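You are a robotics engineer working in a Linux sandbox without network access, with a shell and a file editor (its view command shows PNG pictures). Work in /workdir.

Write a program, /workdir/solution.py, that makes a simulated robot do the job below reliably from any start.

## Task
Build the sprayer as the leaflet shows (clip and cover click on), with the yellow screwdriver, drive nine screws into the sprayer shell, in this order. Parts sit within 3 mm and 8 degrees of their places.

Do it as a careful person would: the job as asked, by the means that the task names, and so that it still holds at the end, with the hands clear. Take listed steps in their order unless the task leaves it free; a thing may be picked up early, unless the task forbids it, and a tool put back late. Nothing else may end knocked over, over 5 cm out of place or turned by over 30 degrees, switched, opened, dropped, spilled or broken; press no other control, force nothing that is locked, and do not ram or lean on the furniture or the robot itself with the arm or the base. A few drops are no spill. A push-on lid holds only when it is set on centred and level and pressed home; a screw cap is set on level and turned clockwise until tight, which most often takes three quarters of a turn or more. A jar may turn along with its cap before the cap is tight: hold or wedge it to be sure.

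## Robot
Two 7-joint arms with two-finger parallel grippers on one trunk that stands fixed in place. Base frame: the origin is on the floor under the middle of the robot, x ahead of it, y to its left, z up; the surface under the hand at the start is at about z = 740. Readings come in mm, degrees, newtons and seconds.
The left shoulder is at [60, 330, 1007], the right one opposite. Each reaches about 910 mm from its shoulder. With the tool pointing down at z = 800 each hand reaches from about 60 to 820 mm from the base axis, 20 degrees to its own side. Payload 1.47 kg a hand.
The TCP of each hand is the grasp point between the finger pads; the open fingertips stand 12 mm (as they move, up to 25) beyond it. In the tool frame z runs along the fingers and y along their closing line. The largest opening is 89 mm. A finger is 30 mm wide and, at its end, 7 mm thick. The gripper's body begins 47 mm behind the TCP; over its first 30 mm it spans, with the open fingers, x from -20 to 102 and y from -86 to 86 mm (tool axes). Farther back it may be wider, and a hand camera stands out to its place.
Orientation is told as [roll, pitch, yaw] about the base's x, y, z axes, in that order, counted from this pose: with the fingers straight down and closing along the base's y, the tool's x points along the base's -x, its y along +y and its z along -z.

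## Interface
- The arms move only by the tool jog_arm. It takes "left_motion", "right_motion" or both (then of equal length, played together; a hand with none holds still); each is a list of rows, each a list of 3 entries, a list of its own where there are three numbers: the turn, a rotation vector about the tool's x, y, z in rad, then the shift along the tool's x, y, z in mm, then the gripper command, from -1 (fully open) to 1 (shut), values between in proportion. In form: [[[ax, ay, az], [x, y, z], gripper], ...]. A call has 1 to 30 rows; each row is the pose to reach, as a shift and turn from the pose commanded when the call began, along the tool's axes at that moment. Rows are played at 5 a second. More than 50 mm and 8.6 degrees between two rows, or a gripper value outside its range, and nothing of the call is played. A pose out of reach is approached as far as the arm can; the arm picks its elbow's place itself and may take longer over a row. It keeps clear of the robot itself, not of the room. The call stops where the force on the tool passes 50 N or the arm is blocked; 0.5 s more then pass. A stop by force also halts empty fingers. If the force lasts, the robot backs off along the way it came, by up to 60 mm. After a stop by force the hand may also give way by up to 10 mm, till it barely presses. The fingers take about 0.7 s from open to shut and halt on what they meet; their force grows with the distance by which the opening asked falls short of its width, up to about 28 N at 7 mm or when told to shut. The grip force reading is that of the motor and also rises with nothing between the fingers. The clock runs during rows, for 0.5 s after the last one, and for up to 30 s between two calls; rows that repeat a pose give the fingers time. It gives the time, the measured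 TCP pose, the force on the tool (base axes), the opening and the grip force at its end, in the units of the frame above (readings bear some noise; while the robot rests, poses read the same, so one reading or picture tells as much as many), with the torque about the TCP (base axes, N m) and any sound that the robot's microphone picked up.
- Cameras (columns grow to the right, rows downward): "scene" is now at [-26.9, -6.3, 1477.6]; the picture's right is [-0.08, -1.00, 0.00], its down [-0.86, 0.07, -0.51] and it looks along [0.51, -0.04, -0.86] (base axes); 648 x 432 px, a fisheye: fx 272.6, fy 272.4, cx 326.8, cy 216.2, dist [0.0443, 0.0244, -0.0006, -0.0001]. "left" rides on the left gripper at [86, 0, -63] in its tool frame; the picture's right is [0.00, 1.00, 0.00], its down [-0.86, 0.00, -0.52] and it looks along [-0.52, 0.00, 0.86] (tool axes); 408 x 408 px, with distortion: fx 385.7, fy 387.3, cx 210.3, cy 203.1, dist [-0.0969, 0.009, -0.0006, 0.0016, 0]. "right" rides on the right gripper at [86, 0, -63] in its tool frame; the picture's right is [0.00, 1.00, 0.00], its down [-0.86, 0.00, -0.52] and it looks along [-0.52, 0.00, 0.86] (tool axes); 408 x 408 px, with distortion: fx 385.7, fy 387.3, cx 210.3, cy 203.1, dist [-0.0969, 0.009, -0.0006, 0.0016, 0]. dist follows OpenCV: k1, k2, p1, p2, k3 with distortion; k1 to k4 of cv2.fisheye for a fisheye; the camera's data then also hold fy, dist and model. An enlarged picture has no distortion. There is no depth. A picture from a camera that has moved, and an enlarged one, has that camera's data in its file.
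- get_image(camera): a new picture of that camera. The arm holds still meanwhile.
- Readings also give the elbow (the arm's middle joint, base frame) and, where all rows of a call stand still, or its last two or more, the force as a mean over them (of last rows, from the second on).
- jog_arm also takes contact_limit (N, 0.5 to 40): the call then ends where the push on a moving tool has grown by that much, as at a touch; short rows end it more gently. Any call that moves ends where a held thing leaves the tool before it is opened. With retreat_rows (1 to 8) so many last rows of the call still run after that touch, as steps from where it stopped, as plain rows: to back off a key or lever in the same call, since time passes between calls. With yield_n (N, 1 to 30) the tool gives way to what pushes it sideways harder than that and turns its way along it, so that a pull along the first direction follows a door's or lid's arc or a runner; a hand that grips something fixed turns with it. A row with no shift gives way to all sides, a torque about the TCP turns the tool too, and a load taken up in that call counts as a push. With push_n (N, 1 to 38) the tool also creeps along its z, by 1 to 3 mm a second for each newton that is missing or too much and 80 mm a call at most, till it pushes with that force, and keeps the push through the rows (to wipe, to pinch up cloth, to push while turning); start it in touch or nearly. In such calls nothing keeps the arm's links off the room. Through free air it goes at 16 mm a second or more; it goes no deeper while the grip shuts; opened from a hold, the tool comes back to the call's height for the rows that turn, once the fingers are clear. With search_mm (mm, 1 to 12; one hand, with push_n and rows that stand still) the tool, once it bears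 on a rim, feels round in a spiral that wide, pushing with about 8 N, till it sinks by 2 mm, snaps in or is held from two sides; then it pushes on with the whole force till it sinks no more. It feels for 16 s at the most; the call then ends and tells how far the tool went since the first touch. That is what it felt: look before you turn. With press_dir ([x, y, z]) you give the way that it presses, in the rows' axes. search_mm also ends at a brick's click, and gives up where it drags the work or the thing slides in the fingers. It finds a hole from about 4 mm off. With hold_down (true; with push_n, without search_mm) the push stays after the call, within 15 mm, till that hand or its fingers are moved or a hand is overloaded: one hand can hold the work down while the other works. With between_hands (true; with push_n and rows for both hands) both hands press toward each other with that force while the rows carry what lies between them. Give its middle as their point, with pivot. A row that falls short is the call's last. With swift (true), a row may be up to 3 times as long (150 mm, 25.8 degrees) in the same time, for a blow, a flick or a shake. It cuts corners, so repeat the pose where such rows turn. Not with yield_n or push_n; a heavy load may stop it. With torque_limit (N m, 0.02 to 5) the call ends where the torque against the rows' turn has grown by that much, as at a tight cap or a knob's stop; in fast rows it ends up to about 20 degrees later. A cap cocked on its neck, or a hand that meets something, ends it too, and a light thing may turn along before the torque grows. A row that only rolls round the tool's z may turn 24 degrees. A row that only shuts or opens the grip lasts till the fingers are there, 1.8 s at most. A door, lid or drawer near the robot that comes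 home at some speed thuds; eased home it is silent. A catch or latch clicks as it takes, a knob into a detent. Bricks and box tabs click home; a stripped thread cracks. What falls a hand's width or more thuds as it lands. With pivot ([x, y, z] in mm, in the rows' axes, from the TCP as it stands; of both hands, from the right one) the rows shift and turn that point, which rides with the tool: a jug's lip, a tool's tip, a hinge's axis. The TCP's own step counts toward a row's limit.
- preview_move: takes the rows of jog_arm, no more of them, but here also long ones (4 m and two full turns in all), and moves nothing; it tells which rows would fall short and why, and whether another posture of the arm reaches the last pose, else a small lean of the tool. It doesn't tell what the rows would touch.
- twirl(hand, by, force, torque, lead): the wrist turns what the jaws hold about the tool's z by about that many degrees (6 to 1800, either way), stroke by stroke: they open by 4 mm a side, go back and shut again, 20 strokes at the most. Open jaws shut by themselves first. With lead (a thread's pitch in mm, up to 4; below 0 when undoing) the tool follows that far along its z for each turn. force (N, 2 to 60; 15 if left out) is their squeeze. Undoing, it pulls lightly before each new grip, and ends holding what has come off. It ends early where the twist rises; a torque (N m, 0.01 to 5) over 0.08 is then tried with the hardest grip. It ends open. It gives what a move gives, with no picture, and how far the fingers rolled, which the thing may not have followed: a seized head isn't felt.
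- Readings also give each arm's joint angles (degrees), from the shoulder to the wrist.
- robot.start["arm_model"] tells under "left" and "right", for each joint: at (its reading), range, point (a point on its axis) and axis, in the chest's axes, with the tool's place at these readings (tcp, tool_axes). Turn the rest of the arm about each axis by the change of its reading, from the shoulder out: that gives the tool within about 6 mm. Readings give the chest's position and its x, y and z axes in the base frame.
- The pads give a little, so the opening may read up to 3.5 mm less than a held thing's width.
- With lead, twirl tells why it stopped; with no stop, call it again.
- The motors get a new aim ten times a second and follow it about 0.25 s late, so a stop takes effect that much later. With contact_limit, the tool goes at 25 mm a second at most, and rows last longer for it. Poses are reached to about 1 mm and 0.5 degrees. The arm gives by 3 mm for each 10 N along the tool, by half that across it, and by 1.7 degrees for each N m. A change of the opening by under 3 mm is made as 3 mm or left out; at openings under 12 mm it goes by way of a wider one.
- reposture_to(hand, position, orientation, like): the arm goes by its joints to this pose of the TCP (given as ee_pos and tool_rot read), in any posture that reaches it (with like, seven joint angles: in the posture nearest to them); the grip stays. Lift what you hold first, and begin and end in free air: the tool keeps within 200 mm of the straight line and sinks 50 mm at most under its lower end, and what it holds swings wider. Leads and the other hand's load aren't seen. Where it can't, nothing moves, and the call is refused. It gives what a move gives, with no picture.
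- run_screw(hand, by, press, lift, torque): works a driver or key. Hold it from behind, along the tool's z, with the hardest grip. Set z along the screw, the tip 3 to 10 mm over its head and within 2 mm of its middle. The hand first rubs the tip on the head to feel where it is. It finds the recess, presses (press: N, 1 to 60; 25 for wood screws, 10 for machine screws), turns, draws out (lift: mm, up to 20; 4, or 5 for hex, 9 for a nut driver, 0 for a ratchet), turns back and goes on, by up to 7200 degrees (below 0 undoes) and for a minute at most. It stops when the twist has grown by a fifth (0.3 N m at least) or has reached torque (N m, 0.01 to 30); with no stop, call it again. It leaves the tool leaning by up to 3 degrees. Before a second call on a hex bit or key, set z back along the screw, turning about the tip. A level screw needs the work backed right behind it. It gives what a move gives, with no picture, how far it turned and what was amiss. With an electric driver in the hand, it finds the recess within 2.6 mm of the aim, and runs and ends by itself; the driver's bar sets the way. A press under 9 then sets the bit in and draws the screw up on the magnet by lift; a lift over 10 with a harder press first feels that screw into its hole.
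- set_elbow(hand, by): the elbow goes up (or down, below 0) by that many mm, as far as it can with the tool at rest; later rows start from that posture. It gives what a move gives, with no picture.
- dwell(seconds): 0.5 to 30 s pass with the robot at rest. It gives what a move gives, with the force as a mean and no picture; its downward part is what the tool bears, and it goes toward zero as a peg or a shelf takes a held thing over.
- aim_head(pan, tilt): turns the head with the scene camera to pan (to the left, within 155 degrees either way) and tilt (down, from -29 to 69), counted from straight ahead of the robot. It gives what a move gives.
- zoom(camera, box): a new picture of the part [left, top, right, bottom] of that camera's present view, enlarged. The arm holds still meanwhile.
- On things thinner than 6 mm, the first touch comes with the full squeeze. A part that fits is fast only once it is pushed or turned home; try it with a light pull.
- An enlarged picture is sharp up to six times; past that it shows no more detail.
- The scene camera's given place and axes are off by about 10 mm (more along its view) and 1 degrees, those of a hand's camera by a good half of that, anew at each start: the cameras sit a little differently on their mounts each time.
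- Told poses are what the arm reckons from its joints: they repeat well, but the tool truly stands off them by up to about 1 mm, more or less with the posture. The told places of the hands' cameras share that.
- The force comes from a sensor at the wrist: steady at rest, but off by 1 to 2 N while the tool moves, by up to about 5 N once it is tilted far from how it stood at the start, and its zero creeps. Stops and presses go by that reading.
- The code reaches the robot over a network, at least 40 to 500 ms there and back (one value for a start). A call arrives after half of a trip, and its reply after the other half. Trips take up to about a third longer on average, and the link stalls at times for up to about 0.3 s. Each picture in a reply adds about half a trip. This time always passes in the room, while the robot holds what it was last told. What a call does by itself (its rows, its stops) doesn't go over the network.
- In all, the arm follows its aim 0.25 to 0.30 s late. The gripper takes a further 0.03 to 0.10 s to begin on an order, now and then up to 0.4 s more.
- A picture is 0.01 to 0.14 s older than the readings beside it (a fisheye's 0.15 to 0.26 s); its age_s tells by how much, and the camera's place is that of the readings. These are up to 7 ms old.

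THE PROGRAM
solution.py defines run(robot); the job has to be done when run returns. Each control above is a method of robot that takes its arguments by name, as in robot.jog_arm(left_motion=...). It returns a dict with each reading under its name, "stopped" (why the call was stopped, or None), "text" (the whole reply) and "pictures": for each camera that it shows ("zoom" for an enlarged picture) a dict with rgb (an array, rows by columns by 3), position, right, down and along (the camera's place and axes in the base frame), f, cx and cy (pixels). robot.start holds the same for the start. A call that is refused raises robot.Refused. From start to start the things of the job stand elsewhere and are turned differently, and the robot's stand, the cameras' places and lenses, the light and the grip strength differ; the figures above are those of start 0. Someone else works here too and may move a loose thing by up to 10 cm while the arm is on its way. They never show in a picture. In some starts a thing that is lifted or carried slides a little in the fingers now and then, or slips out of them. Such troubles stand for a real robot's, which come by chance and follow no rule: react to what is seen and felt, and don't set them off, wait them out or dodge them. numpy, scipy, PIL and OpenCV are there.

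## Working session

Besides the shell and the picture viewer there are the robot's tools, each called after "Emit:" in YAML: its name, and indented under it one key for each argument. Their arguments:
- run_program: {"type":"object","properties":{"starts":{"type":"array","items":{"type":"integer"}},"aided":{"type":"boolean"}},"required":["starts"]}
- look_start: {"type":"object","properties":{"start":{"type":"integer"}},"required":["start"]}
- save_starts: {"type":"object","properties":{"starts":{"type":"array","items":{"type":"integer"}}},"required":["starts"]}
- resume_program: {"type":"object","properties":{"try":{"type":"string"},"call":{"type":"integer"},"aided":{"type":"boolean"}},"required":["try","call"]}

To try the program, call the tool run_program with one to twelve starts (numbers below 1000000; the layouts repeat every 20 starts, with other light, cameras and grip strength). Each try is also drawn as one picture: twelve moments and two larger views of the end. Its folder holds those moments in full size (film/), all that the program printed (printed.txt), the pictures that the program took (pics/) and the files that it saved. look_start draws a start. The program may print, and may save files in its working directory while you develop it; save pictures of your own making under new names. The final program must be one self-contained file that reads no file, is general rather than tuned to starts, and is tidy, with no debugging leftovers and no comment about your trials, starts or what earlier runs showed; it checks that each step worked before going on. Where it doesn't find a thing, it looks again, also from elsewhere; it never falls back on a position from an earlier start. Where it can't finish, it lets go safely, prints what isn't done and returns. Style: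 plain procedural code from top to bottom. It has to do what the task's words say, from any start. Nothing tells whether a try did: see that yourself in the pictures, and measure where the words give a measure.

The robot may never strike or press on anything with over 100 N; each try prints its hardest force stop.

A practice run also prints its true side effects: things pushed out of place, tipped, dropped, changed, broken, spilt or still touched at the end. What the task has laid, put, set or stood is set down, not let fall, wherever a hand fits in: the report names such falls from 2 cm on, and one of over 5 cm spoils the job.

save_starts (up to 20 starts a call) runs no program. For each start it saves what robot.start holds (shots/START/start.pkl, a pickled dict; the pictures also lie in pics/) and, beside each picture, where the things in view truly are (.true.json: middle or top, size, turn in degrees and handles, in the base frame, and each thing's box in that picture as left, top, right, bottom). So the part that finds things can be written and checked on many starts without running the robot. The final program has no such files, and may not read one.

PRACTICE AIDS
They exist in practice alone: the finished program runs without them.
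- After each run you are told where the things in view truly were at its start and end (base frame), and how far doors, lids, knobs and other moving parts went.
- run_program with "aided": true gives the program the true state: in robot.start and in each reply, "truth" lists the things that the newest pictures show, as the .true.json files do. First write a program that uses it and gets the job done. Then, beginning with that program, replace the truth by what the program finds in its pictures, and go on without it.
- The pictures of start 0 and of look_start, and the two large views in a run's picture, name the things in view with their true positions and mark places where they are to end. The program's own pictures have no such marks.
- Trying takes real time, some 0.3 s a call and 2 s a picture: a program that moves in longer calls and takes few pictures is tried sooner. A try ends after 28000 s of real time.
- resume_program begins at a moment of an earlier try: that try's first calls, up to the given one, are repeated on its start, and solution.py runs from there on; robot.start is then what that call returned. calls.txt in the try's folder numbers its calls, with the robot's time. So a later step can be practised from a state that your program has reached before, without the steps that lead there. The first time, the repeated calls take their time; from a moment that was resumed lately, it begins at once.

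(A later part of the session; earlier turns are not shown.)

```bash
cd /workdir && cat src/30_calibrate* && cat tools/final.py
```

```text
def match_pattern(points, pattern, tolerance):
    """Lays most of a flat pattern on the points. Returns how many it meets, its level pose and where its points fall."""
    seen, wanted = points[:, 0] + 1j * points[:, 1], pattern[:, 0] + 1j * pattern[:, 1]
    tree, best = cKDTree(points[:, :2]), (0, 1, 0)
    for a, b in zip(*np.triu_indices(len(wanted), 1)):
        factor = (seen[None] - seen[:, None]) / (wanted[b] - wanted[a])
        first, second = np.nonzero(np.abs(np.abs(factor) - 1) < 0.09)
        if abs(wanted[b] - wanted[a]) < 80 or not len(first):
            continue
        factor = factor[first, second]
        laid = seen[first, None] + factor[:, None] * (wanted - wanted[a])
        score = np.clip(1 - (tree.query(np.stack([laid.real, laid.imag], -1))[0] / tolerance) ** 4, 0, 1).sum(1)
        k = score.argmax()
        if score[k] > best[0]:
            best = (score[k], factor[k], seen[first[k]] - factor[k] * wanted[a])
    score, factor, origin = best
    laid = origin + factor * wanted
    return score, shift(origin.real, origin.imag, 0) @ turn(Z, np.degrees(np.angle(factor))), np.column_stack([laid.real, laid.imag])


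def holes_in(views, height, radius, rim, least):
    """The holes of several views, as (view, pixel) pairs and as points at the given height."""
    found = [(view, pixel) for view in views for pixel in find_holes(view, height, radius, rim, least)]
    return found, np.array([on_level(view, pixel, height) for view, pixel in found]).reshape(-1, 3)


def sight_bosses(views, pose, least=0.8):
    """Matches the holes in views of one camera place to the bosses of a shell near the pose."""
    height = apply(pose, BOSSES)[:, 2].mean()
    found, points = holes_in(views, height, 1.0, 2.2, least)
    near = np.linalg.norm(points - pose[:3, 3], axis=1) < 180
    flat = on_level(views[0], project(views[0], apply(pose, BOSSES)), height)
    score, turned, laid = match_pattern(points[near], flat - pose[:3, 3], 4.0)
    if score < 4.5 or gap(turned, np.eye(4))[1] > 8:
        return []
    distance, index = cKDTree(laid).query(points[:, :2])
    return [(view, pixel, boss) for (view, pixel), off, boss in zip(found, distance, index) if off < 5]


def adjust(camera, groups, pose, freedom):
    """Fits the shell's pose, within its freedom, and the error of a camera's mount to groups of bosses seen from one place each."""
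    spread = np.hstack([freedom, [0.012] * 3 + [7, 7, 12], ([0.0012] * 3 + [0.4] * 3) * len(groups)])
    rays = [np.array([(pixel - view["middle"]) / view["f"] for view, pixel, _ in group]) for group in groups]

    def misses(values):
        steps = [nudge(step) for step in (values * spread).reshape(-1, 6)]
        out = [values]
        for group, ray, jitter in zip(groups, rays, steps[2:]):
            eye = group[0][0]["pose"] @ steps[1] @ jitter
            local = apply(inverse(eye) @ pose @ steps[0], BOSSES[[boss for *_, boss in group]])
            miss = (local[:, :2] - ray * local[:, 2:]).ravel() / (0.25 if camera == "scene" else 0.06)
            out.append(miss / (1 + (miss / 4) ** 2) ** 0.25)
        return np.concatenate(out)

    steps = (least_squares(misses, np.zeros(len(spread)), method="lm").x * spread).reshape(-1, 6)
    state[camera]["error"] = state[camera]["error"] @ nudge(steps[1])
    return pose @ nudge(steps[0])


def spread_viewpoints(hand, point, distance, count):
    """Reachable viewpoints of a point that differ from each other as much as possible."""
    poses = np.array([viewpoint(hand, point, distance, yaw, tilt) for yaw in range(0, 360, 15) for tilt in (-12, 10, 31)])
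    joints, ease = postures(hand, poses)
    good = (ease > 0.3) & ((poses @ state[hand]["mount"])[:, 0, 3] < point[0] + 110)
    poses, roll = poses[good], joints[good, 6]
    chosen = [np.abs(roll).argmax()]
    while len(chosen) < min(count, len(poses)):
        apart = np.linalg.norm((poses[:, None] - poses[chosen])[..., :3, :3] * [1, 1, 2], axis=(2, 3))
        chosen.append(apart.min(1).argmax())
    return poses[sorted(chosen, key=lambda k: roll[k])]


def look_at_bosses(hand, pose):
    return [look(hand, apply(pose, BOSSES[group].mean(0)), 125) for group in BOSS_GROUPS]


def survey():
    """Enlarged pictures of the whole bench from the head."""
    for hand in HANDS:
        park(hand)
    return [look("scene", np.array([x, y, TABLE]), 380) for x in (440, 750) for y in (-560, -280, 0, 280, 560)]


def places_by_marks(name, views, tolerance):
    """Where the pattern of the shell's or the cover's screw holes shows in pictures from one place."""
    level = TABLE + (SHELL_MIDDLE if name == "shell" else 13.5)
    height = level + MARKS[name][:, 2].mean()
    points = [on_level(view, pixel, height) for view in views
              for pixel in find_marks(name, view, on_level(view, np.array(view["rgb"].shape[1::-1]) / 2, height))]
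    score, pose, _ = match_pattern(np.reshape(points, (-1, 3)), MARKS[name], tolerance)
    say("found", name, score)
    return [raised(pose, level)] if score > (5.2 if name == "shell" else 4.2) else []


def find_shell():
    for tolerance in (2.5, 3.5, 5):
        for pose in places_by_marks("shell", survey(), tolerance):
            return pose
    raise Trouble("the shell was not found")


def levelled(pose):
    """The nearest pose that is level at the height of a shell in its nest."""
    return shift(pose[0, 3], pose[1, 3], TABLE + SHELL_MIDDLE) @ turn(Z, heading(pose[:3, 0]))


def balance(camera, views, pose):
    """Sets a camera's gains so that the grey shell at the pose comes out neutral, and the views at a middling brightness."""
    pixels = np.vstack([view["rgb"][covered(view, [(SHAPES["shell"], pose)]) > 0] for view in views]).astype(float)
    high = pixels.max(1)
    pixels = pixels[(high > 0.6 * np.median(high)) & (high < 237) & (pixels.min(1) > 0.7 * high)]
    brightness = np.mean([view["rgb"].mean() for view in views]) / 108
    state[camera]["gains"] = state[camera]["gains"] / np.median(pixels / pixels.mean(1, keepdims=True), axis=0) / brightness
    say("balance", camera, state[camera]["gains"])


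def calibrate():
    """Finds the shell and, by its bosses, how the cameras sit on their mounts and by how much the arms differ."""
    pose = find_shell()
    views = [look("scene", pose[:3, 3], 290)]
    from_head = sight_bosses(views, pose, 0.65)
    balance("scene", views, pose)
    found = []
    for hand in HANDS:
        groups = []
        for station in spread_viewpoints(hand, pose[:3, 3], 330, 6):
            travel(hand, station)
            groups += filter(None, [sight_bosses(look_at_bosses(hand, pose), pose)])
        park(hand)
        if len(groups) < 3:
            raise Trouble(f"the {hand} camera did not make out the shell")
        balance(hand, [view for group in groups for view, _, _ in group], pose)
        pose = adjust(hand, groups, pose, [0.1, 0.1, 1, 99, 99, 99])
        found.append(pose)
    pose = blend(*found, 0.5)
    if gap(pose, levelled(pose))[0] < 3 and gap(pose, levelled(pose))[1] < 1:
        pose = levelled(pose)
    for hand, own in zip(HANDS, found):
        state[hand]["offset"] = pose[:3, 3] - own[:3, 3]
        state[hand]["aim"] = shift(state[hand]["offset"]) @ state[hand]["aim"]
    if from_head:
        adjust("scene", [from_head], pose, [0.001] * 3 + [0.5] * 3)
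    state["things"]["shell"] = pose
"""Strips the development aids from src and writes the final file."""
import ast, glob, re, sys, builtins
src = "".join(open(f).read() for f in sorted(glob.glob('/workdir/src/[0-9]*.py')))
drop = re.compile(r'^\s*(say\(|if [^:]*: say\(|checkpoint\(|COUNT\[|KEYS\.|extra = \{k|if extra and KEYS|if reply\["stopped"\] and "as much|keep\(\{|views\[0\]\["fit"\]|view\["fit"\]|view\["mouth"\]|if CHAOS)')
tree = ast.parse(src); lines = src.split("\n"); gone = set()
for node in ast.walk(tree):
    if isinstance(node, ast.stmt) and drop.match(lines[node.lineno - 1]) and node.col_offset == len(lines[node.lineno - 1]) - len(lines[node.lineno - 1].lstrip()):
        gone |= set(range(node.lineno - 1, node.end_lineno))
src = "\n".join(l for i, l in enumerate(lines) if i not in gone)
while True:
    calls = [n for n in ast.walk(ast.parse(src)) if isinstance(n, ast.Call) and getattr(n.func, 'id', '') == 'keep']
    if not calls: break
    src = src.replace(ast.get_source_segment(src, calls[0]), ast.get_source_segment(src, calls[0].args[0]), 1)
for a, b in [("[view for view in look_at_bosses(hand, pose)]", "look_at_bosses(hand, pose)"),
             ("for attempt, offset in enumerate(aims(hand, over_well(well, yaw, 15), 2)):", "for offset in aims(hand, over_well(well, yaw, 15), 2):"),
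             ("    stop = move(hand, goal, step=step, contact_limit=limit)\n", "    move(hand, goal, step=step, contact_limit=limit)\n"),
             ("    except Trouble as trouble:\n        if state[hand][\"load\"] and holds_on", "    except Trouble:\n        if state[hand][\"load\"] and holds_on")]:
    assert a in src, a
    src = src.replace(a, b)
src = src.rstrip() + "\n"
tree = ast.parse(src)
top = {}
for n in tree.body:
    if isinstance(n, (ast.FunctionDef, ast.ClassDef)): top[n.name] = n
    elif isinstance(n, (ast.Import, ast.ImportFrom)): top.update({(a.asname or a.name): n for a in n.names})
    elif isinstance(n, ast.Assign): top.update({x.id: n for t in n.targets for x in ast.walk(t) if isinstance(x, ast.Name) and isinstance(x.ctx, ast.Store)})
used = {x.id for x in ast.walk(tree) if isinstance(x, ast.Name) and isinstance(x.ctx, ast.Load)}
print("unused globals:", [k for k in top if k not in used and k != 'run'])
for f in [n for n in tree.body if isinstance(n, ast.FunctionDef)]:
    stores = {x.id for x in ast.walk(f) if isinstance(x, ast.Name) and isinstance(x.ctx, ast.Store)} | {a.arg for x in ast.walk(f) if isinstance(x, ast.arguments) for a in x.args + [v for v in (x.vararg, x.kwarg) if v]}
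    stores |= {x.name for x in ast.walk(f) if isinstance(x, (ast.ExceptHandler, ast.FunctionDef)) and x.name and x is not f}
    loads = {x.id for x in ast.walk(f) if isinstance(x, ast.Name) and isinstance(x.ctx, ast.Load)}
    if stores - loads - {'_'}: print("unused in", f.name, stores - loads - {'_'})
    if loads - stores - set(top) - set(dir(builtins)): print("UNDEFINED in", f.name, loads - stores - set(top) - set(dir(builtins)))
    if stores & set(top): print("shadows in", f.name, stores & set(top))
print("long lines:", [i + 1 for i, l in enumerate(src.split("\n")) if len(l) > 140], "lines:", src.count("\n"))
open(sys.argv[1] if len(sys.argv) > 1 else '/workdir/solution.py', 'w').write(src)
```

```bash
cd /workdir && python tools/final.py && cp solution.py tools/final_057.py && diff tools/final_054.py solution.py; python -c "import ast;ast.parse(open('/workdir/solution.py').read())"; sed -n 1,460p solution.py
```

```text
unused globals: []
long lines: [] lines: 2348
1334c1334,1335
<     sunk = support_level(pose[:3, 3]) - apply(pose, corners_of(SHAPES[name]))[:, 2].min()
---
>     lowest = min(apply(pose, corners_of(SHAPES[name])), key=lambda corner: corner[2])
>     sunk = min(support_level(pose[:3, 3]), support_level(lowest)) - lowest[2]
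"""Builds the sprayer after its leaflet and drives the nine screws.

Poses are 4 x 4 matrices in the base frame, lengths are in mm and angles in degrees.
"""
import cv2
import numpy as np
from scipy.ndimage import maximum_filter1d
from scipy.optimize import least_squares
from scipy.spatial import ConvexHull, cKDTree
from scipy.spatial.transform import Rotation

HANDS = ("left", "right")
SIDE = {"left": 1, "right": -1}
X, Y, Z = np.eye(3)

state = {}


class Trouble(Exception):
    """A step did not work."""


class Missing(Trouble):
    """A whole search for a thing came to nothing."""


# ---------------------------------------------------------------- poses

def shift(*xyz):
    pose = np.eye(4)
    pose[:3, 3] = np.ravel(xyz)
    return pose


def turn(axis, degrees=None):
    """A turn about an axis, or by a rotation vector in radians where no angle is given."""
    vector = np.asarray(axis, float)
    if degrees is not None:
        vector = vector / np.linalg.norm(vector) * np.radians(degrees)
    pose = np.eye(4)
    pose[:3, :3] = cv2.Rodrigues(vector)[0]
    return pose


def inverse(pose):
    out = np.eye(4)
    out[:3, :3] = pose[:3, :3].T
    out[:3, 3] = -pose[:3, :3].T @ pose[:3, 3]
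    return out


def apply(pose, points):
    return np.asarray(points, float) @ pose[:3, :3].T + pose[:3, 3]


def rotation_vector(pose):
    return Rotation.from_matrix(pose[:3, :3]).as_rotvec()


def nudge(step):
    """The pose of a small step: a rotation vector, then a shift."""
    return shift(step[3:6]) @ turn(step[:3])


def gap(a, b):
    """Distance and angle between two poses."""
    step = inverse(a) @ b
    return np.linalg.norm(step[:3, 3]), np.degrees(np.linalg.norm(rotation_vector(step)))


def blend(a, b, share):
    """The pose that lies a share of the way from a to b."""
    first = rotation_vector(a)
    return shift((1 - share) * a[:3, 3] + share * b[:3, 3]) @ turn(first) @ turn(share * rotation_vector(turn(-first) @ b))


def heading(vector):
    return np.degrees(np.arctan2(vector[1], vector[0]))


def swing(a, b):
    """The shortest turn that takes direction a to direction b."""
    axis = np.cross(a, b)
    sine = np.linalg.norm(axis)
    return turn(axis / max(sine, 1e-9) * np.arctan2(sine, np.dot(a, b)))


def raised(pose, by):
    return shift(0, 0, by) @ pose


def pointing_down(yaw, tilt=0.0):
    """A tool orientation; a positive tilt turns the hand's camera towards the vertical."""
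    return turn(Z, yaw) @ turn(Y, 180 + tilt)


# ---------------------------------------------------------------- arm kinematics

def forward(hand, joints):
    """Tool places, tool axes, Jacobians and elbow places for rows of joint angles."""
    model = state["arm_model"][hand]
    axes = np.tile(np.eye(3), (len(joints), 1, 1))
    offset = np.zeros((len(joints), 3))
    lines, points = [], []
    for j in range(7):
        axis = np.array(model["axis"][j]) / np.linalg.norm(model["axis"][j])
        point = np.array(model["point"][j])
        lines.append(axes @ axis)
        points.append(axes @ point + offset)
        cross = np.cross(np.eye(3), axis)
        angle = np.radians(joints[:, j] - model["at"][j])[:, None, None]
        axes = axes @ (np.eye(3) + np.sin(angle) * cross + (1 - np.cos(angle)) * (cross @ cross))
        offset = points[-1] - axes @ point
    tcp = axes @ np.array(model["tcp"]) + offset
    lines, points = np.stack(lines, 2), np.stack(points, 2)
    jacobian = np.concatenate([np.cross(lines, tcp[:, :, None] - points, axis=1), 200 * lines], 1)
    return tcp + state["chest"], axes @ np.array(model["tool_axes"]).T, jacobian, points[:, :, 3] + state["chest"]


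def converge(hand, poses, joints, rounds):
    """Moves rows of joint angles towards the poses. The last joint is left to turn without end."""
    low, high = np.array(state["arm_model"][hand]["range"]).T + [[6], [-6]]
    low[3], low[6], high[6] = 38, -np.inf, np.inf
    for _ in range(rounds):
        tcp, axes, jacobian, _ = forward(hand, joints)
        twist = Rotation.from_matrix(poses[:, :3, :3] @ axes.transpose(0, 2, 1)).as_rotvec()
        error = np.hstack([poses[:, :3, 3] - tcp, 200 * twist])
        damped = jacobian @ jacobian.transpose(0, 2, 1) + 50 * np.eye(6)
        step = np.degrees(jacobian.transpose(0, 2, 1) @ np.linalg.solve(damped, error[:, :, None]))[:, :, 0]
        step /= np.maximum(1, np.abs(step).max(1, keepdims=True) / 25)
        joints = np.clip(joints + step, low, high)
    return joints, np.linalg.norm(error, axis=1)


def postures(hand, poses):
    """Elbow-up joint angles for each pose, and how easy it is (below 0: out of reach)."""
    poses = np.array(poses).reshape(-1, 4, 4)
    wrist = poses[:, :3, 3] - 250 * poses[:, :3, 2] - state["arm_model"][hand]["point"][0]
    joints = np.tile([0.0, 25, 0, 95, 0, 60, 0], (len(poses), 1))
    joints[:, 0] = state["arm_model"][hand]["axis"][0][2] * heading(wrist.T)
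    _, axes, jacobian, _ = forward(hand, joints)
    across = np.cross(axes[:, :, 1], poses[:, :3, 1])
    joints[:, 6] = np.degrees(np.arctan2((across * jacobian[:, 3:, 6]).sum(1) / 200,
                                         (axes[:, :, 1] * poses[:, :3, 1]).sum(1)))
    joints, error = converge(hand, poses, joints, 14)
    joints[:, 6] = (joints[:, 6] + 180) % 360 - 180
    ease = np.min([(joints[:, 3] - 40) / 25, (165 - joints[:, 3]) / 20, (168 - np.abs(joints[:, 6])) / 20,
                   (joints[:, 5] - 15) / 20, (165 - joints[:, 5]) / 20, (110 - np.abs(joints[:, 4])) / 40,
                   np.ones(len(poses))], axis=0)
    return joints, np.where(error < 1, ease, -9)


# ---------------------------------------------------------------- moving the hands

def call(control, **arguments):
    reply = getattr(state["robot"], control)(**arguments)
    if "t" in reply:
        state["reply"] = reply
        state["heard"] += str(reply.get("heard", ""))
    return reply


def reading(hand, name):
    return np.array(state["reply"][f"{hand}_{name}"], float)


def tool(hand):
    """The measured pose of a hand."""
    roll, pitch, yaw = reading(hand, "tool_rot")
    return shift(reading(hand, "ee_pos") + state[hand]["offset"]) @ turn(Z, yaw) @ turn(Y, pitch) @ turn(X, roll) @ turn(Y, 180)


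def rows_of(hand, poses):
    steps = [inverse(state[hand]["aim"]) @ pose for pose in poses]
    return {f"{hand}_motion": [[rotation_vector(step).tolist(), step[:3, 3].tolist(), state[hand]["grip"]] for step in steps]}


def play(hand, poses, **options):
    """Plays the poses as rows and keeps track of the commanded pose. Returns why it stopped, or None."""
    arm = state[hand]
    for first in range(0, len(poses), 20):
        way = [arm["aim"], *poses[first:first + 20]]
        stop = call("jog_arm", **rows_of(hand, way[1:]), **options)["stopped"]
        distance, angle = gap(way[-1], tool(hand))
        if "push_n" in options:
            arm["aim"] = tool(hand)
        elif stop:
            arm["aim"] = blend(nearest_on_way(way, tool(hand)), tool(hand), 0)
        elif options or max(gap(way[0], way[-1])) < 0.01:
            arm["aim"] = blend(way[-1], tool(hand), 0)
        elif distance > 6 or angle > 3:
            arm["aim"], stop = tool(hand), "fell short"
        else:
            arm["aim"] = blend(way[-1], tool(hand), np.interp(distance, [1, 2.5], [0.25, 0.9]))
        if stop:
            return stop
    return None


def nearest_on_way(way, pose):
    fine = [p for a, b in zip(way, way[1:]) for p in between(a, b, 0.25, 0.25)]
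    return min(fine, key=lambda p: np.linalg.norm(p[:3, 3] - pose[:3, 3]) + np.abs(p - pose)[:3, :3].sum() * 20)


def between(a, b, step=45.0, angle=8.0, extra_twist=0.0):
    """Poses on the straight way from a to b, ending with b."""
    lean = swing(a[:3, 2], b[:3, 2])
    twist = heading((inverse(lean @ a) @ b)[:3, 0]) + extra_twist
    lean, way = rotation_vector(lean), b[:3, 3] - a[:3, 3]
    degrees = np.hypot(np.degrees(np.linalg.norm(lean)), twist)
    count = int(np.ceil(max(np.linalg.norm(way) / step, degrees / angle, 1)))
    poses = []
    for part in np.arange(1, count + 1) / count:
        pose = turn(lean * part) @ a @ turn(Z, twist * part)
        pose[:3, 3] = a[:3, 3] + way * part
        poses.append(pose)
    return poses


def through(poses, step=45.0):
    return [pose for a, b in zip(poses, poses[1:]) for pose in between(a, b, step)]


def move(hand, goal, step=45.0, **options):
    return play(hand, between(state[hand]["aim"], goal, step), **options)


def home_in(hand, goal):
    """A short move that is repeated while the arm stands well off its goal."""
    for _ in range(3):
        if move(hand, goal):
            raise Trouble(f"the {hand} hand was stopped on its way")
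        if gap(goal, tool(hand))[0] < 1.3:
            return


def set_opening(hand, width):
    """Opens or shuts the fingers and returns the opening that they reach."""
    grip = float(np.clip(1 - width / 44.4, -1, 1))
    if grip != state[hand]["grip"]:
        state[hand]["grip"] = grip
        play(hand, [state[hand]["aim"]])
    return float(reading(hand, "gripper_width"))


def follow(hand, poses):
    """The joint angles that the arm would end with after the poses, or None where it would get stuck."""
    joints = reading(hand, "joint angles")[None]
    for pose in poses:
        joints, error = converge(hand, pose[None], joints, 3)
        if error[0] > 8 or abs(joints[0, 6]) > 178:
            return None
    return joints[0]


def ground_tracks(hand, goal, extra_twist):
    """Finely spaced poses from the hand to the goal: straight, or drawn back towards the robot round something tall. The best first."""
    start, step, tracks = state[hand]["aim"], 8 if state[hand]["load"] else 11, []
    for back in (0, 80, 160, 240):
        first, last = (shift(min(0, max(start[0, 3], goal[0, 3]) - back - pose[0, 3]), 0, 0) @ pose for pose in (start, goal))
        line = [start] + between(start, first, step) + between(first, last, step, 1.95, extra_twist) + between(last, goal, step)
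        climbing = np.maximum(0, -90 - room_for(hand, line, 30)).sum()
        tracks.append((-back - climbing / 10, line))
        if not climbing:
            break
    return [line for _, line in ranked(tracks)]


def way_to(hand, goal):
    """Rows that take the hand to the goal, no higher than what stands between requires; None where the arm could not follow."""
    start, wanted = state[hand]["aim"], postures(hand, goal)[0][0]
    for extra_twist in (0, 360, -360):
        for line in ground_tracks(hand, goal, extra_twist):
            lifts = maximum_filter1d(np.maximum(0, 10 - room_for(hand, line)), 15)
            knots = [raised(line[k], lifts[k]) for k in [*range(0, len(line) - 2, 4), -1]]
            way = through([start] * int(lifts[0] > 0) + knots + [goal] * int(lifts[-1] > 0))
            end = follow(hand, way)
            if end is not None and abs(end[6] - wanted[6]) < 120:
                return way
    return None


def clear_way_to(hand, goal):
    """Such rows, if the robot's own preview finds that they keep clear of the other arm too."""
    way = way_to(hand, goal)
    if way is not None and "fall short" not in call("preview_move", **rows_of(hand, way[::-(len(way) // 30 + 1)][::-1]))["text"]:
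        return way
    return None


def reposture(hand, pose):
    """Takes the arm by its joints to a pose in free air, with the elbow up. Returns whether it went."""
    angles = Rotation.from_matrix((pose @ turn(Y, 180))[:3, :3]).as_euler("xyz", degrees=True)
    try:
        call("reposture_to", hand=hand, position=(pose[:3, 3] - state[hand]["offset"]).tolist(), orientation=angles.tolist(),
             like=postures(hand, pose)[0][0].tolist())
    except state["robot"].Refused:
        return False
    state[hand]["aim"] = pose if max(gap(pose, tool(hand))) < 3 else tool(hand)
    return True


def rise(hand, room):
    """Goes straight up until the hand has so much room below it."""
    for by in range(0, 200, 20):
        if room_for(hand, [raised(state[hand]["aim"], by)])[0] > room:
            break
    if by:
        move(hand, raised(state[hand]["aim"], by))


def travel(hand, goal):
    """Takes the hand to the goal, directly or else by way of a fresh posture."""
    if max(gap(state[hand]["aim"], goal)) < 1.5:
        return
    twisted = int(abs(reading(hand, "joint angles")[2]) > 45 and not state[hand]["load"])
    for detour in ("none", "on the spot", (450, 260, 940), (500, 330, 960), (330, 380, 1020))[twisted:]:
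        if detour == "on the spot":
            rise(hand, 70)
            reposture(hand, state[hand]["aim"])
        elif detour != "none":
            back, turned = (shift(np.multiply(detour, [1, SIDE[hand], 1]) - pose[:3, 3]) @ pose for pose in (state[hand]["aim"], goal))
            rise(hand, 70)
            play(hand, way_to(hand, back) or between(state[hand]["aim"], back))
            reposture(hand, turned)
        way = way_to(hand, goal)
        stop = "fell short" if way is None else play(hand, way)
        if stop is None:
            return
        if stop != "fell short":
            raise Trouble(f"the {hand} hand was stopped on its way: {stop}")
    raise Trouble(f"the {hand} arm cannot get there")


def parking(hand):
    return shift(300, 500 * SIDE[hand], 1050) @ pointing_down(90 * SIDE[hand])


def park(hand):
    travel(hand, parking(hand))


def other(hand):
    return HANDS[hand == "left"]


# ---------------------------------------------------------------- cameras

def told_pose(picture):
    left, _, right = np.linalg.svd(np.array([picture["right"], picture["down"], picture["along"]]).T)
    pose = shift(picture["position"])
    pose[:3, :3] = left @ right
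    return pose


def camera_pose(camera):
    if camera == "scene":
        return state["scene"]["told"] @ state["scene"]["error"]
    return tool(camera) @ state[camera]["mount"] @ state[camera]["error"]


def pixel_in_frame(camera, point):
    """Where a point lies in a camera's plain picture, and the pixels per mm there."""
    lens = state[camera]["lens"]
    local = apply(inverse(camera_pose(camera)), point)
    radius = np.hypot(*local[:2]) / max(local[2], 1e-6)
    if lens["model"] == "fisheye":
        angle = np.arctan(radius)
        bent = angle * (1 + lens["dist"][0] * angle ** 2 + lens["dist"][1] * angle ** 4)
    else:
        bent = radius * (1 + lens["dist"][0] * min(radius, 1) ** 2)
    pixel = [lens["cx"], lens["cy"]] + lens["f"] * bent * local[:2] / max(np.hypot(*local[:2]), 1e-6)
    return pixel, lens["f"] / np.linalg.norm(local)


def look(camera, point, field):
    """An enlarged picture about a point, some field mm wide."""
    pixel, scale = pixel_in_frame(camera, point)
    size = np.array(state[camera]["lens"]["rgb"].shape[1::-1])
    half = min(scale * field, size[1]) / 2
    middle = np.clip(pixel, half, size - half)
    picture = call("zoom", camera=camera, box=[*(middle - half).tolist(), *(middle + half).tolist()])["pictures"]["zoom"]
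    told = shift(state[camera]["offset"]) @ told_pose(picture)
    rgb = np.clip(np.asarray(picture["rgb"]) * state[camera]["gains"], 0, 255).astype(np.uint8)
    return {"camera": camera, "rgb": rgb, "told": told, "pose": told @ state[camera]["error"],
            "f": picture["f"], "middle": np.array([picture["cx"], picture["cy"]]),
            "hands": {h: (tool(h), float(reading(h, "gripper_width"))) for h in HANDS}}


def project(view, points):
    local = apply(inverse(view["pose"]), points)
    return view["middle"] + view["f"] * local[..., :2] / local[..., 2:]


def in_sight(view, points):
    pixels = project(view, points)
    return (apply(inverse(view["pose"]), points)[..., 2] > 50) & ((pixels > 0) & (pixels < view["rgb"].shape[1::-1])).all(-1)


def on_level(view, pixels, height):
    """The points at a given height that are seen at the pixels."""
    flat = (np.asarray(pixels, float) - view["middle"]) / view["f"]
    rays = np.concatenate([flat, np.ones_like(flat[..., :1])], -1) @ view["pose"][:3, :3].T
    eye = view["pose"][:3, 3]
    return eye + rays * (height - eye[2]) / rays[..., 2:]


def scale_at(view, point):
    return view["f"] / apply(inverse(view["pose"]), point)[2]


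def viewpoint(hand, point, distance, yaw, tilt):
    """The tool pose that puts the point in the middle of the hand's picture."""
    return shift(point) @ pointing_down(yaw, tilt) @ shift(
        -apply(state[hand]["mount"], [0, 0, distance]))


def begin(robot):
    start = robot.start
    state.clear()
    state.update(robot=robot, reply=start, arm_model=start["arm_model"], chest=np.array(start["chest position"]),
                 things={}, done=[], grasps={}, lost={}, blocked=[], heard="", cradled=set(CRADLES),
                 tall=np.full((450, 800), TABLE, np.float32))
    for camera in ("scene",) + HANDS:
        state[camera] = {"lens": start["pictures"][camera], "error": np.eye(4), "offset": np.zeros(3), "gains": np.ones(3)}
    for hand in HANDS:
        state[hand].update(mount=inverse(tool(hand)) @ told_pose(start["pictures"][hand]), aim=tool(hand), grip=-1.0, load=None)
        park(hand)
    call("aim_head", pan=0, tilt=55)
    state["scene"]["told"] = told_pose(call("get_image", camera="scene")["pictures"]["scene"])


# ---------------------------------------------------------------- convex solids

def solid(colour, corners):
    """A convex piece: its corners, its planes, and points along its edges with the two faces that meet there."""
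    corners = np.array(corners, float)
    hull = ConvexHull(corners)
    rim = []
    for face, (ends, adjacent) in enumerate(zip(hull.simplices, hull.neighbors)):
        for k, neighbour in enumerate(adjacent):
            first, second = hull.equations[[face, neighbour], :3]
            if face < neighbour and first @ second < 0.9999:
                a, b = corners[np.delete(ends, k)]
                length = np.linalg.norm(b - a)
                count = int(round(length / 1.5))
                rim += [[a + (b - a) * (j + 0.5) / count, (b - a) / length, first, second] for j in range(count)]
    return {"colour": colour, "corners": corners[hull.vertices], "rim": np.array(rim).reshape(-1, 4, 3),
            "planes": np.unique(hull.equations.round(4), axis=0)}


def block(colour, xs, ys, zs, bevel=0.0):
    signs = np.array([[a, b, c] for a in (-1, 1) for b in (-1, 1) for c in (-1, 1)])
    low, high = np.sort([xs, ys, zs]).T
    return solid(colour, np.vstack([(low + high) / 2 + signs * ((high - low) / 2 - bevel * (1 - axis)) for axis in np.eye(3)]))


def lathe(colour, profile, pose=np.eye(4)):
    """A round piece about the x axis, from pairs of place and radius."""
    angles = np.linspace(0, 2 * np.pi, 32 if max(r for _, r in profile) > 5 else 12, endpoint=False)
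```

Emit:
run_program:
  starts: [420,421,422,423,424,425,426,427,428,429]

```text
start 420: the program ran to its end; ended at 1432 s after 846 calls; force stops 0; side effects: none; picture: runs/057_start420/film.png
truly, at the start (base frame, mm): pump motor middle [628.0, 226.0, 760.0], turned -107.0 degrees; pump head middle [517.0, 357.0, 753.0], turned 29.0 degrees; green circuit board middle [612.0, 91.0, 763.0], turned -96.0 degrees; line filter middle [562.0, 233.0, 758.0], turned -107.0 degrees; brass jet middle [554.0, 162.0, 755.0], turned 85.0 degrees; blue lamp board middle [547.0, 94.0, 761.0], turned -96.0 degrees; red contact middle [509.0, 192.0, 762.0], turned -96.0 degrees; black contact middle [459.0, 197.0, 762.0], turned -96.0 degrees; sprayer cell middle [489.0, 250.0, 757.0], turned -96.0 degrees; teal micro switch middle [400.0, -25.0, 750.0], turned 58.0 degrees; orange motor clip middle [373.0, 224.0, 746.0], turned 131.0 degrees; sprayer cover middle [447.0, -427.0, 753.0], turned -128.0 degrees; yellow screwdriver middle [699.0, -346.0, 757.0], turned -75.0 degrees; sprayer shell middle [553.0, -100.0, 771.0], turned -90.0 degrees; grey parts board middle [544.0, 166.0, 749.0], turned -96.0 degrees
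truly, at the end (base frame, mm): pump motor middle [613.0, -23.0, 778.0], turned -65.0 degrees; pump head middle [612.0, -58.0, 778.0], turned -90.0 degrees; green circuit board middle [610.0, -97.0, 777.0], turned -90.0 degrees; line filter middle [614.0, -138.0, 778.0], turned -73.0 degrees; brass jet middle [613.0, -183.0, 778.0], turned 12.0 degrees; blue lamp board middle [613.0, -190.0, 781.0], turned -90.0 degrees; red contact middle [559.0, -25.0, 777.0], turned -90.0 degrees; black contact middle [487.0, -25.0, 777.0], turned -90.0 degrees; sprayer cell middle [524.0, -25.0, 780.0], turned -90.0 degrees; orange motor clip middle [613.0, -23.0, 784.0], turned -90.0 degrees; sprayer cover middle [553.0, -99.0, 791.0], turned -90.0 degrees; yellow screwdriver middle [623.0, -383.0, 757.0], turned -71.0 degrees; sprayer shell middle [553.0, -100.0, 771.0], turned -90.0 degrees

start 421: the program ran to its end; ended at 1301 s after 869 calls; force stops 0; side effects: none; picture: runs/057_start421/film.png
truly, at the start (base frame, mm): pump motor middle [548.0, 293.0, 760.0], turned -93.0 degrees; pump head middle [345.0, 173.0, 757.0], turned -43.0 degrees; green circuit board middle [546.0, 157.0, 763.0], turned -90.0 degrees; line filter middle [481.0, 293.0, 758.0], turned -93.0 degrees; brass jet middle [481.0, 222.0, 755.0], turned 90.0 degrees; blue lamp board middle [481.0, 153.0, 761.0], turned -90.0 degrees; red contact middle [433.0, 247.0, 762.0], turned -90.0 degrees; sprayer cell middle [407.0, 303.0, 757.0], turned -90.0 degrees; teal micro switch middle [553.0, 366.0, 750.0], turned 71.0 degrees; orange motor clip middle [600.0, 334.0, 749.0], turned -18.0 degrees; sprayer cover middle [561.0, -424.0, 753.0], turned 78.0 degrees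; yellow screwdriver middle [633.0, -293.0, 757.0], turned 89.0 degrees; sprayer shell middle [419.0, -39.0, 771.0], turned 148.0 degrees; grey parts board middle [471.0, 225.0, 749.0], turned -90.0 degrees; leaflet middle [756.0, 82.0, 873.0], turned -84.0 degrees; motor stock box middle [813.0, 460.0, 770.0], turned -88.0 degrees
truly, at the end (base frame, mm): pump motor middle [562.0, 27.0, 778.0], turned -69.0 degrees; green circuit board middle [560.0, -48.0, 777.0], turned -90.0 degrees; line filter middle [562.0, -89.0, 778.0], turned -70.0 degrees; brass jet middle [562.0, -134.0, 778.0], turned -26.0 degrees; red contact middle [509.0, 25.0, 777.0], turned -90.0 degrees; sprayer cell middle [474.0, 26.0, 780.0], turned -90.0 degrees; teal micro switch middle [524.0, -13.0, 780.0], turned -90.0 degrees; orange motor clip middle [563.0, 27.0, 784.0], turned -90.0 degrees; sprayer cover middle [503.0, -49.0, 791.0], turned -90.0 degrees; yellow screwdriver middle [632.0, -294.0, 757.0], turned 88.0 degrees; sprayer shell middle [503.0, -50.0, 771.0], turned -90.0 degrees; grey parts board middle [470.0, 225.0, 749.0], turned -90.0 degrees

start 422: the program ran to its end; ended at 1154 s after 755 calls; force stops 0; side effects: none; picture: runs/057_start422/film.png
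truly, at the start (base frame, mm): pump motor middle [619.0, 350.0, 760.0], turned -111.0 degrees; pump head middle [478.0, 285.0, 759.0], turned -44.0 degrees; green circuit board middle [579.0, 220.0, 763.0], turned -106.0 degrees; line filter middle [555.0, 369.0, 758.0], turned -111.0 degrees; brass jet middle [535.0, 301.0, 755.0], turned 74.0 degrees; blue lamp board middle [516.0, 234.0, 761.0], turned -106.0 degrees; red contact middle [496.0, 338.0, 762.0], turned -106.0 degrees; black contact middle [448.0, 352.0, 762.0], turned -106.0 degrees; sprayer cell middle [487.0, 399.0, 757.0], turned -106.0 degrees; orange motor clip middle [686.0, 46.0, 746.0], turned -121.0 degrees; sprayer cover middle [462.0, -274.0, 753.0], turned -131.0 degrees; yellow screwdriver middle [727.0, -186.0, 757.0], turned 41.0 degrees; sprayer shell middle [503.0, 0.0, 771.0], turned -90.0 degrees; grey parts board middle [526.0, 307.0, 749.0], turned -106.0 degrees
truly, at the end (base frame, mm): pump motor middle [563.0, 77.0, 778.0], turned -70.0 degrees; pump head middle [563.0, 42.0, 778.0], turned -90.0 degrees; green circuit board middle [561.0, 3.0, 777.0], turned -90.0 degrees; line filter middle [563.0, -38.0, 778.0], turned -70.0 degrees; brass jet middle [564.0, -83.0, 778.0], turned 13.0 degrees; blue lamp board middle [563.0, -90.0, 781.0], turned -90.0 degrees; red contact middle [508.0, 76.0, 777.0], turned -90.0 degrees; black contact middle [437.0, 75.0, 777.0], turned -90.0 degrees; sprayer cell middle [473.0, 76.0, 780.0], turned -90.0 degrees; orange motor clip middle [563.0, 77.0, 784.0], turned -89.0 degrees; sprayer cover middle [503.0, 1.0, 791.0], turned -90.0 degrees; yellow screwdriver middle [727.0, -184.0, 757.0], turned 42.0 degrees; sprayer shell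 middle [503.0, 0.0, 771.0], turned -90.0 degrees; grey parts board middle [526.0, 307.0, 749.0], turned -106.0 degrees

start 423: the program ran to its end; ended at 1721 s after 892 calls; force stops 0; side effects: none; picture: runs/057_start423/film.png
truly, at the start (base frame, mm): pump motor middle [640.0, 192.0, 760.0], turned -104.0 degrees; pump head middle [695.0, 105.0, 756.0], turned -31.0 degrees; green circuit board middle [641.0, 56.0, 763.0], turned -89.0 degrees; line filter middle [573.0, 191.0, 758.0], turned -104.0 degrees; brass jet middle [574.0, 120.0, 755.0], turned 92.0 degrees; blue lamp board middle [576.0, 51.0, 761.0], turned -89.0 degrees; red contact middle [526.0, 144.0, 762.0], turned -89.0 degrees; black contact middle [476.0, 143.0, 762.0], turned -89.0 degrees; sprayer cell middle [499.0, 199.0, 757.0], turned -89.0 degrees; teal micro switch middle [394.0, -132.0, 750.0], turned -39.0 degrees; orange motor clip middle [388.0, -248.0, 746.0], turned 128.0 degrees; sprayer cover middle [546.0, -547.0, 753.0], turned -126.0 degrees; yellow screwdriver middle [472.0, -351.0, 763.0], turned -49.0 degrees; sprayer shell middle [553.0, -200.0, 771.0], turned -90.0 degrees; grey parts board middle [564.0, 122.0, 749.0], turned -89.0 degrees
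truly, at the end (base frame, mm): pump motor middle [613.0, -123.0, 778.0], turned -75.0 degrees; pump head middle [613.0, -158.0, 778.0], turned -90.0 degrees; green circuit board middle [611.0, -197.0, 777.0], turned -90.0 degrees; line filter middle [612.0, -238.0, 778.0], turned -76.0 degrees; brass jet middle [613.0, -283.0, 778.0], turned 26.0 degrees; blue lamp board middle [613.0, -290.0, 781.0], turned -90.0 degrees; red contact middle [559.0, -124.0, 777.0], turned -90.0 degrees; black contact middle [487.0, -125.0, 777.0], turned -90.0 degrees; sprayer cell middle [524.0, -125.0, 780.0], turned -90.0 degrees; sprayer cover middle [553.0, -199.0, 791.0], turned -90.0 degrees; yellow screwdriver middle [471.0, -350.0, 763.0], turned -49.0 degrees; sprayer shell middle [553.0, -199.0, 771.0], turned -90.0 degrees

start 424: the program ran to its end; ended at 1146 s after 739 calls; force stops 0; side effects: none; picture: runs/057_start424/film.png
truly, at the start (base frame, mm): pump motor middle [595.0, 175.0, 760.0], turned -102.0 degrees; pump head middle [402.0, 109.0, 759.0], turned 88.0 degrees; green circuit board middle [559.0, 43.0, 763.0], turned -105.0 degrees; line filter middle [530.0, 191.0, 758.0], turned -102.0 degrees; brass jet middle [512.0, 123.0, 755.0], turned 75.0 degrees; blue lamp board middle [495.0, 56.0, 761.0], turned -105.0 degrees; red contact middle [472.0, 159.0, 762.0], turned -105.0 degrees; black contact middle [424.0, 172.0, 762.0], turned -105.0 degrees; sprayer cell middle [461.0, 220.0, 757.0], turned -105.0 degrees; orange motor clip middle [360.0, -56.0, 746.0], turned -6.0 degrees; sprayer cover middle [461.0, -555.0, 753.0], turned -119.0 degrees; yellow screwdriver middle [369.0, -208.0, 763.0], turned -99.0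 degrees; sprayer shell middle [503.0, -200.0, 771.0], turned -90.0 degrees; grey parts board middle [503.0, 128.0, 749.0], turned -105.0 degrees; leaflet middle [814.0, -64.0, 873.0], turned -77.0 degrees
truly, at the end (base frame, mm): pump motor middle [563.0, -123.0, 778.0], turned -71.0 degrees; pump head middle [563.0, -158.0, 778.0], turned -90.0 degrees; green circuit board middle [561.0, -197.0, 777.0], turned -90.0 degrees; line filter middle [563.0, -238.0, 778.0], turned -68.0 degrees; brass jet middle [563.0, -283.0, 778.0], turned 10.0 degrees; blue lamp board middle [563.0, -290.0, 781.0], turned -90.0 degrees; red contact middle [508.0, -125.0, 777.0], turned -89.0 degrees; black contact middle [437.0, -124.0, 777.0], turned -90.0 degrees; sprayer cell middle [472.0, -124.0, 780.0], turned -90.0 degrees; orange motor clip middle [563.0, -123.0, 784.0], turned -90.0 degrees; sprayer cover middle [503.0, -200.0, 791.0], turned -90.0 degrees; yellow screwdriver middle [370.0, -207.0, 763.0], turned -99.0 degrees; sprayer shell middle [503.0, -199.0, 771.0], turned -90.0 degrees

start 425: the program ran to its end; ended at 1206 s after 813 calls; force stops 0; side effects: none; picture: runs/057_start425/film.png
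truly, at the start (base frame, mm): pump motor middle [561.0, 246.0, 760.0], turned -102.0 degrees; pump head middle [345.0, -143.0, 753.0], turned -61.0 degrees; green circuit board middle [556.0, 110.0, 763.0], turned -91.0 degrees; line filter middle [494.0, 247.0, 758.0], turned -102.0 degrees; brass jet middle [492.0, 176.0, 755.0], turned 90.0 degrees; blue lamp board middle [491.0, 107.0, 761.0], turned -91.0 degrees; red contact middle [445.0, 202.0, 762.0], turned -91.0 degrees; black contact middle [395.0, 203.0, 762.0], turned -91.0 degrees; sprayer cell middle [420.0, 258.0, 757.0], turned -91.0 degrees; teal micro switch middle [520.0, 346.0, 750.0], turned 57.0 degrees; orange motor clip middle [724.0, 124.0, 746.0], turned 31.0 degrees; sprayer cover middle [467.0, -398.0, 753.0], turned 61.0 degrees; yellow screwdriver middle [715.0, -334.0, 757.0], turned -26.0 degrees; sprayer shell middle [503.0, -100.0, 771.0], turned -90.0 degrees; grey parts board middle [482.0, 179.0, 749.0], turned -91.0 degrees
truly, at the end (base frame, mm): pump motor middle [563.0, -24.0, 778.0], turned -68.0 degrees; green circuit board middle [561.0, -98.0, 777.0], turned -90.0 degrees; line filter middle [562.0, -139.0, 778.0], turned -68.0 degrees; brass jet middle [562.0, -184.0, 778.0], turned 0.0 degrees; blue lamp board middle [562.0, -190.0, 781.0], turned -90.0 degrees; red contact middle [508.0, -25.0, 777.0], turned -90.0 degrees; black contact middle [437.0, -25.0, 777.0], turned -91.0 degrees; sprayer cell middle [473.0, -25.0, 780.0], turned -90.0 degrees; teal micro switch middle [524.0, -63.0, 780.0], turned -90.0 degrees; orange motor clip middle [563.0, -23.0, 784.0], turned -90.0 degrees; sprayer cover middle [503.0, -99.0, 791.0], turned -90.0 degrees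; yellow screwdriver middle [713.0, -334.0, 757.0], turned -27.0 degrees; sprayer shell middle [503.0, -100.0, 771.0], turned -90.0 degrees

start 426: the program ran to its end; ended at 1244 s after 839 calls; force stops 0; side effects: none; picture: runs/057_start426/film.png
truly, at the start (base frame, mm): pump motor middle [589.0, 219.0, 760.0], turned -89.0 degrees; pump head middle [559.0, 36.0, 759.0], turned -75.0 degrees; green circuit board middle [621.0, 87.0, 763.0], turned -75.0 degrees; line filter middle [524.0, 202.0, 758.0], turned -89.0 degrees; brass jet middle [542.0, 134.0, 755.0], turned 105.0 degrees; blue lamp board middle [559.0, 67.0, 761.0], turned -75.0 degrees; red contact middle [489.0, 146.0, 762.0], turned -75.0 degrees; black contact middle [441.0, 133.0, 762.0], turned -75.0 degrees; sprayer cell middle [450.0, 193.0, 757.0], turned -75.0 degrees; teal micro switch middle [709.0, 0.0, 750.0], turned -128.0 degrees; orange motor clip middle [699.0, -85.0, 746.0], turned -26.0 degrees; sprayer cover middle [485.0, -540.0, 753.0], turned -81.0 degrees; yellow screwdriver middle [725.0, -263.0, 757.0], turned 49.0 degrees; sprayer shell middle [553.0, -150.0, 771.0], turned -90.0 degrees; grey parts board middle [531.0, 134.0, 749.0], turned -75.0 degrees
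truly, at the end (base frame, mm): pump motor middle [613.0, -74.0, 778.0], turned -78.0 degrees; pump head middle [613.0, -109.0, 778.0], turned -90.0 degrees; green circuit board middle [610.0, -148.0, 777.0], turned -90.0 degrees; line filter middle [613.0, -189.0, 778.0], turned -78.0 degrees; brass jet middle [613.0, -234.0, 778.0], turned 0.0 degrees; blue lamp board middle [612.0, -240.0, 781.0], turned -90.0 degrees; red contact middle [559.0, -75.0, 777.0], turned -90.0 degrees; black contact middle [488.0, -74.0, 777.0], turned -90.0 degrees; sprayer cell middle [523.0, -74.0, 780.0], turned -90.0 degrees; orange motor clip middle [613.0, -73.0, 784.0], turned -90.0 degrees; sprayer cover middle [553.0, -149.0, 791.0], turned -90.0 degrees; yellow screwdriver middle [726.0, -262.0, 757.0], turned 50.0 degrees; sprayer shell middle [553.0, -150.0, 771.0], turned -90.0 degrees

start 427: the program ran to its end; ended at 1288 s after 775 calls; force stops 0; side effects: none; picture: runs/057_start427/film.png
truly, at the start (base frame, mm): pump motor middle [625.0, 248.0, 760.0], turned -112.0 degrees; pump head middle [702.0, -37.0, 753.0], turned 45.0 degrees; green circuit board middle [595.0, 115.0, 763.0], turned -102.0 degrees; line filter middle [559.0, 262.0, 758.0], turned -112.0 degrees; brass jet middle [545.0, 192.0, 755.0], turned 79.0 degrees; blue lamp board middle [531.0, 125.0, 761.0], turned -102.0 degrees; red contact middle [503.0, 226.0, 762.0], turned -102.0 degrees; black contact middle [454.0, 236.0, 762.0], turned -102.0 degrees; sprayer cell middle [489.0, 286.0, 757.0], turned -102.0 degrees; teal micro switch middle [590.0, 243.0, 756.0], turned 79.0 degrees; orange motor clip middle [699.0, 65.0, 746.0], turned 28.0 degrees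; sprayer cover middle [528.0, -515.0, 753.0], turned -41.0 degrees; yellow screwdriver middle [712.0, -225.0, 757.0], turned 170.0 degrees; sprayer shell middle [553.0, -100.0, 771.0], turned -90.0 degrees; grey parts board middle [535.0, 197.0, 749.0], turned -102.0 degrees
truly, at the end (base frame, mm): pump motor middle [612.0, -23.0, 778.0], turned -72.0 degrees; green circuit board middle [611.0, -98.0, 777.0], turned -90.0 degrees; line filter middle [613.0, -139.0, 778.0], turned -71.0 degrees; brass jet middle [614.0, -183.0, 778.0], turned -1.0 degrees; blue lamp board middle [613.0, -190.0, 781.0], turned -90.0 degrees; red contact middle [558.0, -25.0, 777.0], turned -90.0 degrees; black contact middle [487.0, -25.0, 777.0], turned -90.0 degrees; sprayer cell middle [522.0, -25.0, 780.0], turned -90.0 degrees; teal micro switch middle [575.0, -63.0, 780.0], turned -90.0 degrees; orange motor clip middle [613.0, -23.0, 784.0], turned -89.0 degrees; sprayer cover middle [553.0, -100.0, 791.0], turned -90.0 degrees; yellow screwdriver middle [711.0, -224.0, 757.0], turned 170.0 degrees; sprayer shell middle [553.0, -100.0, 771.0], turned -90.0 degrees

start 428: the program ran to its end; ended at 1307 s after 820 calls; force stops 0; side effects: none; picture: runs/057_start428/film.png
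truly, at the start (base frame, mm): pump motor middle [660.0, 238.0, 760.0], turned -89.0 degrees; pump head middle [487.0, -29.0, 753.0], turned 141.0 degrees; green circuit board middle [687.0, 105.0, 763.0], turned -78.0 degrees; line filter middle [595.0, 224.0, 758.0], turned -89.0 degrees; brass jet middle [610.0, 155.0, 755.0], turned 103.0 degrees; blue lamp board middle [625.0, 87.0, 761.0], turned -78.0 degrees; red contact middle [558.0, 169.0, 762.0], turned -78.0 degrees; black contact middle [509.0, 158.0, 762.0], turned -78.0 degrees; sprayer cell middle [520.0, 218.0, 757.0], turned -78.0 degrees; teal micro switch middle [523.0, -125.0, 750.0], turned 107.0 degrees; orange motor clip middle [743.0, 68.0, 749.0], turned -37.0 degrees; sprayer cover middle [607.0, -462.0, 753.0], turned 21.0 degrees; yellow screwdriver middle [495.0, -233.0, 757.0], turned 31.0 degrees; sprayer shell middle [653.0, -150.0, 771.0], turned -90.0 degrees; grey parts board middle [599.0, 155.0, 749.0], turned -78.0 degrees
truly, at the end (base frame, mm): pump motor middle [713.0, -73.0, 778.0], turned -74.0 degrees; green circuit board middle [711.0, -147.0, 777.0], turned -90.0 degrees; line filter middle [713.0, -188.0, 778.0], turned -74.0 degrees; brass jet middle [713.0, -233.0, 778.0], turned -41.0 degrees; blue lamp board middle [712.0, -240.0, 781.0], turned -90.0 degrees; red contact middle [658.0, -74.0, 777.0], turned -90.0 degrees; black contact middle [587.0, -74.0, 777.0], turned -90.0 degrees; sprayer cell middle [623.0, -74.0, 780.0], turned -90.0 degrees; orange motor clip middle [713.0, -73.0, 784.0], turned -90.0 degrees; sprayer cover middle [653.0, -150.0, 791.0], turned -90.0 degrees; yellow screwdriver middle [495.0, -233.0, 757.0], turned 31.0 degrees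; sprayer shell middle [653.0, -149.0, 771.0], turned -90.0 degrees

start 429: the program ran to its end; ended at 1244 s after 755 calls; force stops 0; side effects: none; picture: runs/057_start429/film.png
truly, at the start (base frame, mm): pump motor middle [493.0, 348.0, 760.0], turned -97.0 degrees; pump head middle [366.0, 0.0, 753.0], turned -64.0 degrees; green circuit board middle [499.0, 212.0, 763.0], turned -86.0 degrees; line filter middle [426.0, 343.0, 758.0], turned -97.0 degrees; brass jet middle [430.0, 273.0, 755.0], turned 94.0 degrees; red contact middle [381.0, 295.0, 762.0], turned -86.0 degrees; sprayer cell middle [351.0, 349.0, 757.0], turned -86.0 degrees; teal micro switch middle [648.0, 247.0, 750.0], turned -145.0 degrees; orange motor clip middle [339.0, 432.0, 746.0], turned -60.0 degrees; sprayer cover middle [439.0, -255.0, 753.0], turned -178.0 degrees; yellow screwdriver middle [674.0, -54.0, 757.0], turned -23.0 degrees; sprayer shell middle [503.0, 0.0, 771.0], turned -90.0 degrees; grey parts board middle [419.0, 275.0, 749.0], turned -86.0 degrees; leaflet middle [823.0, 116.0, 873.0], turned -88.0 degrees
truly, at the end (base frame, mm): pump motor middle [563.0, 77.0, 778.0], turned -48.0 degrees; line filter middle [564.0, -39.0, 778.0], turned -50.0 degrees; brass jet middle [564.0, -84.0, 778.0], turned 38.0 degrees; red contact middle [510.0, 75.0, 777.0], turned -90.0 degrees; sprayer cell middle [474.0, 75.0, 780.0], turned -90.0 degrees; teal micro switch middle [525.0, 37.0, 780.0], turned 90.0 degrees; orange motor clip middle [563.0, 77.0, 784.0], turned -90.0 degrees; sprayer cover middle [503.0, 0.0, 791.0], turned -90.0 degrees; yellow screwdriver middle [673.0, -54.0, 757.0], turned -23.0 degrees; sprayer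 shell middle [503.0, 0.0, 771.0], turned -90.0 degrees; grey parts board middle [419.0, 275.0, 749.0], turned -86.0 degrees
```

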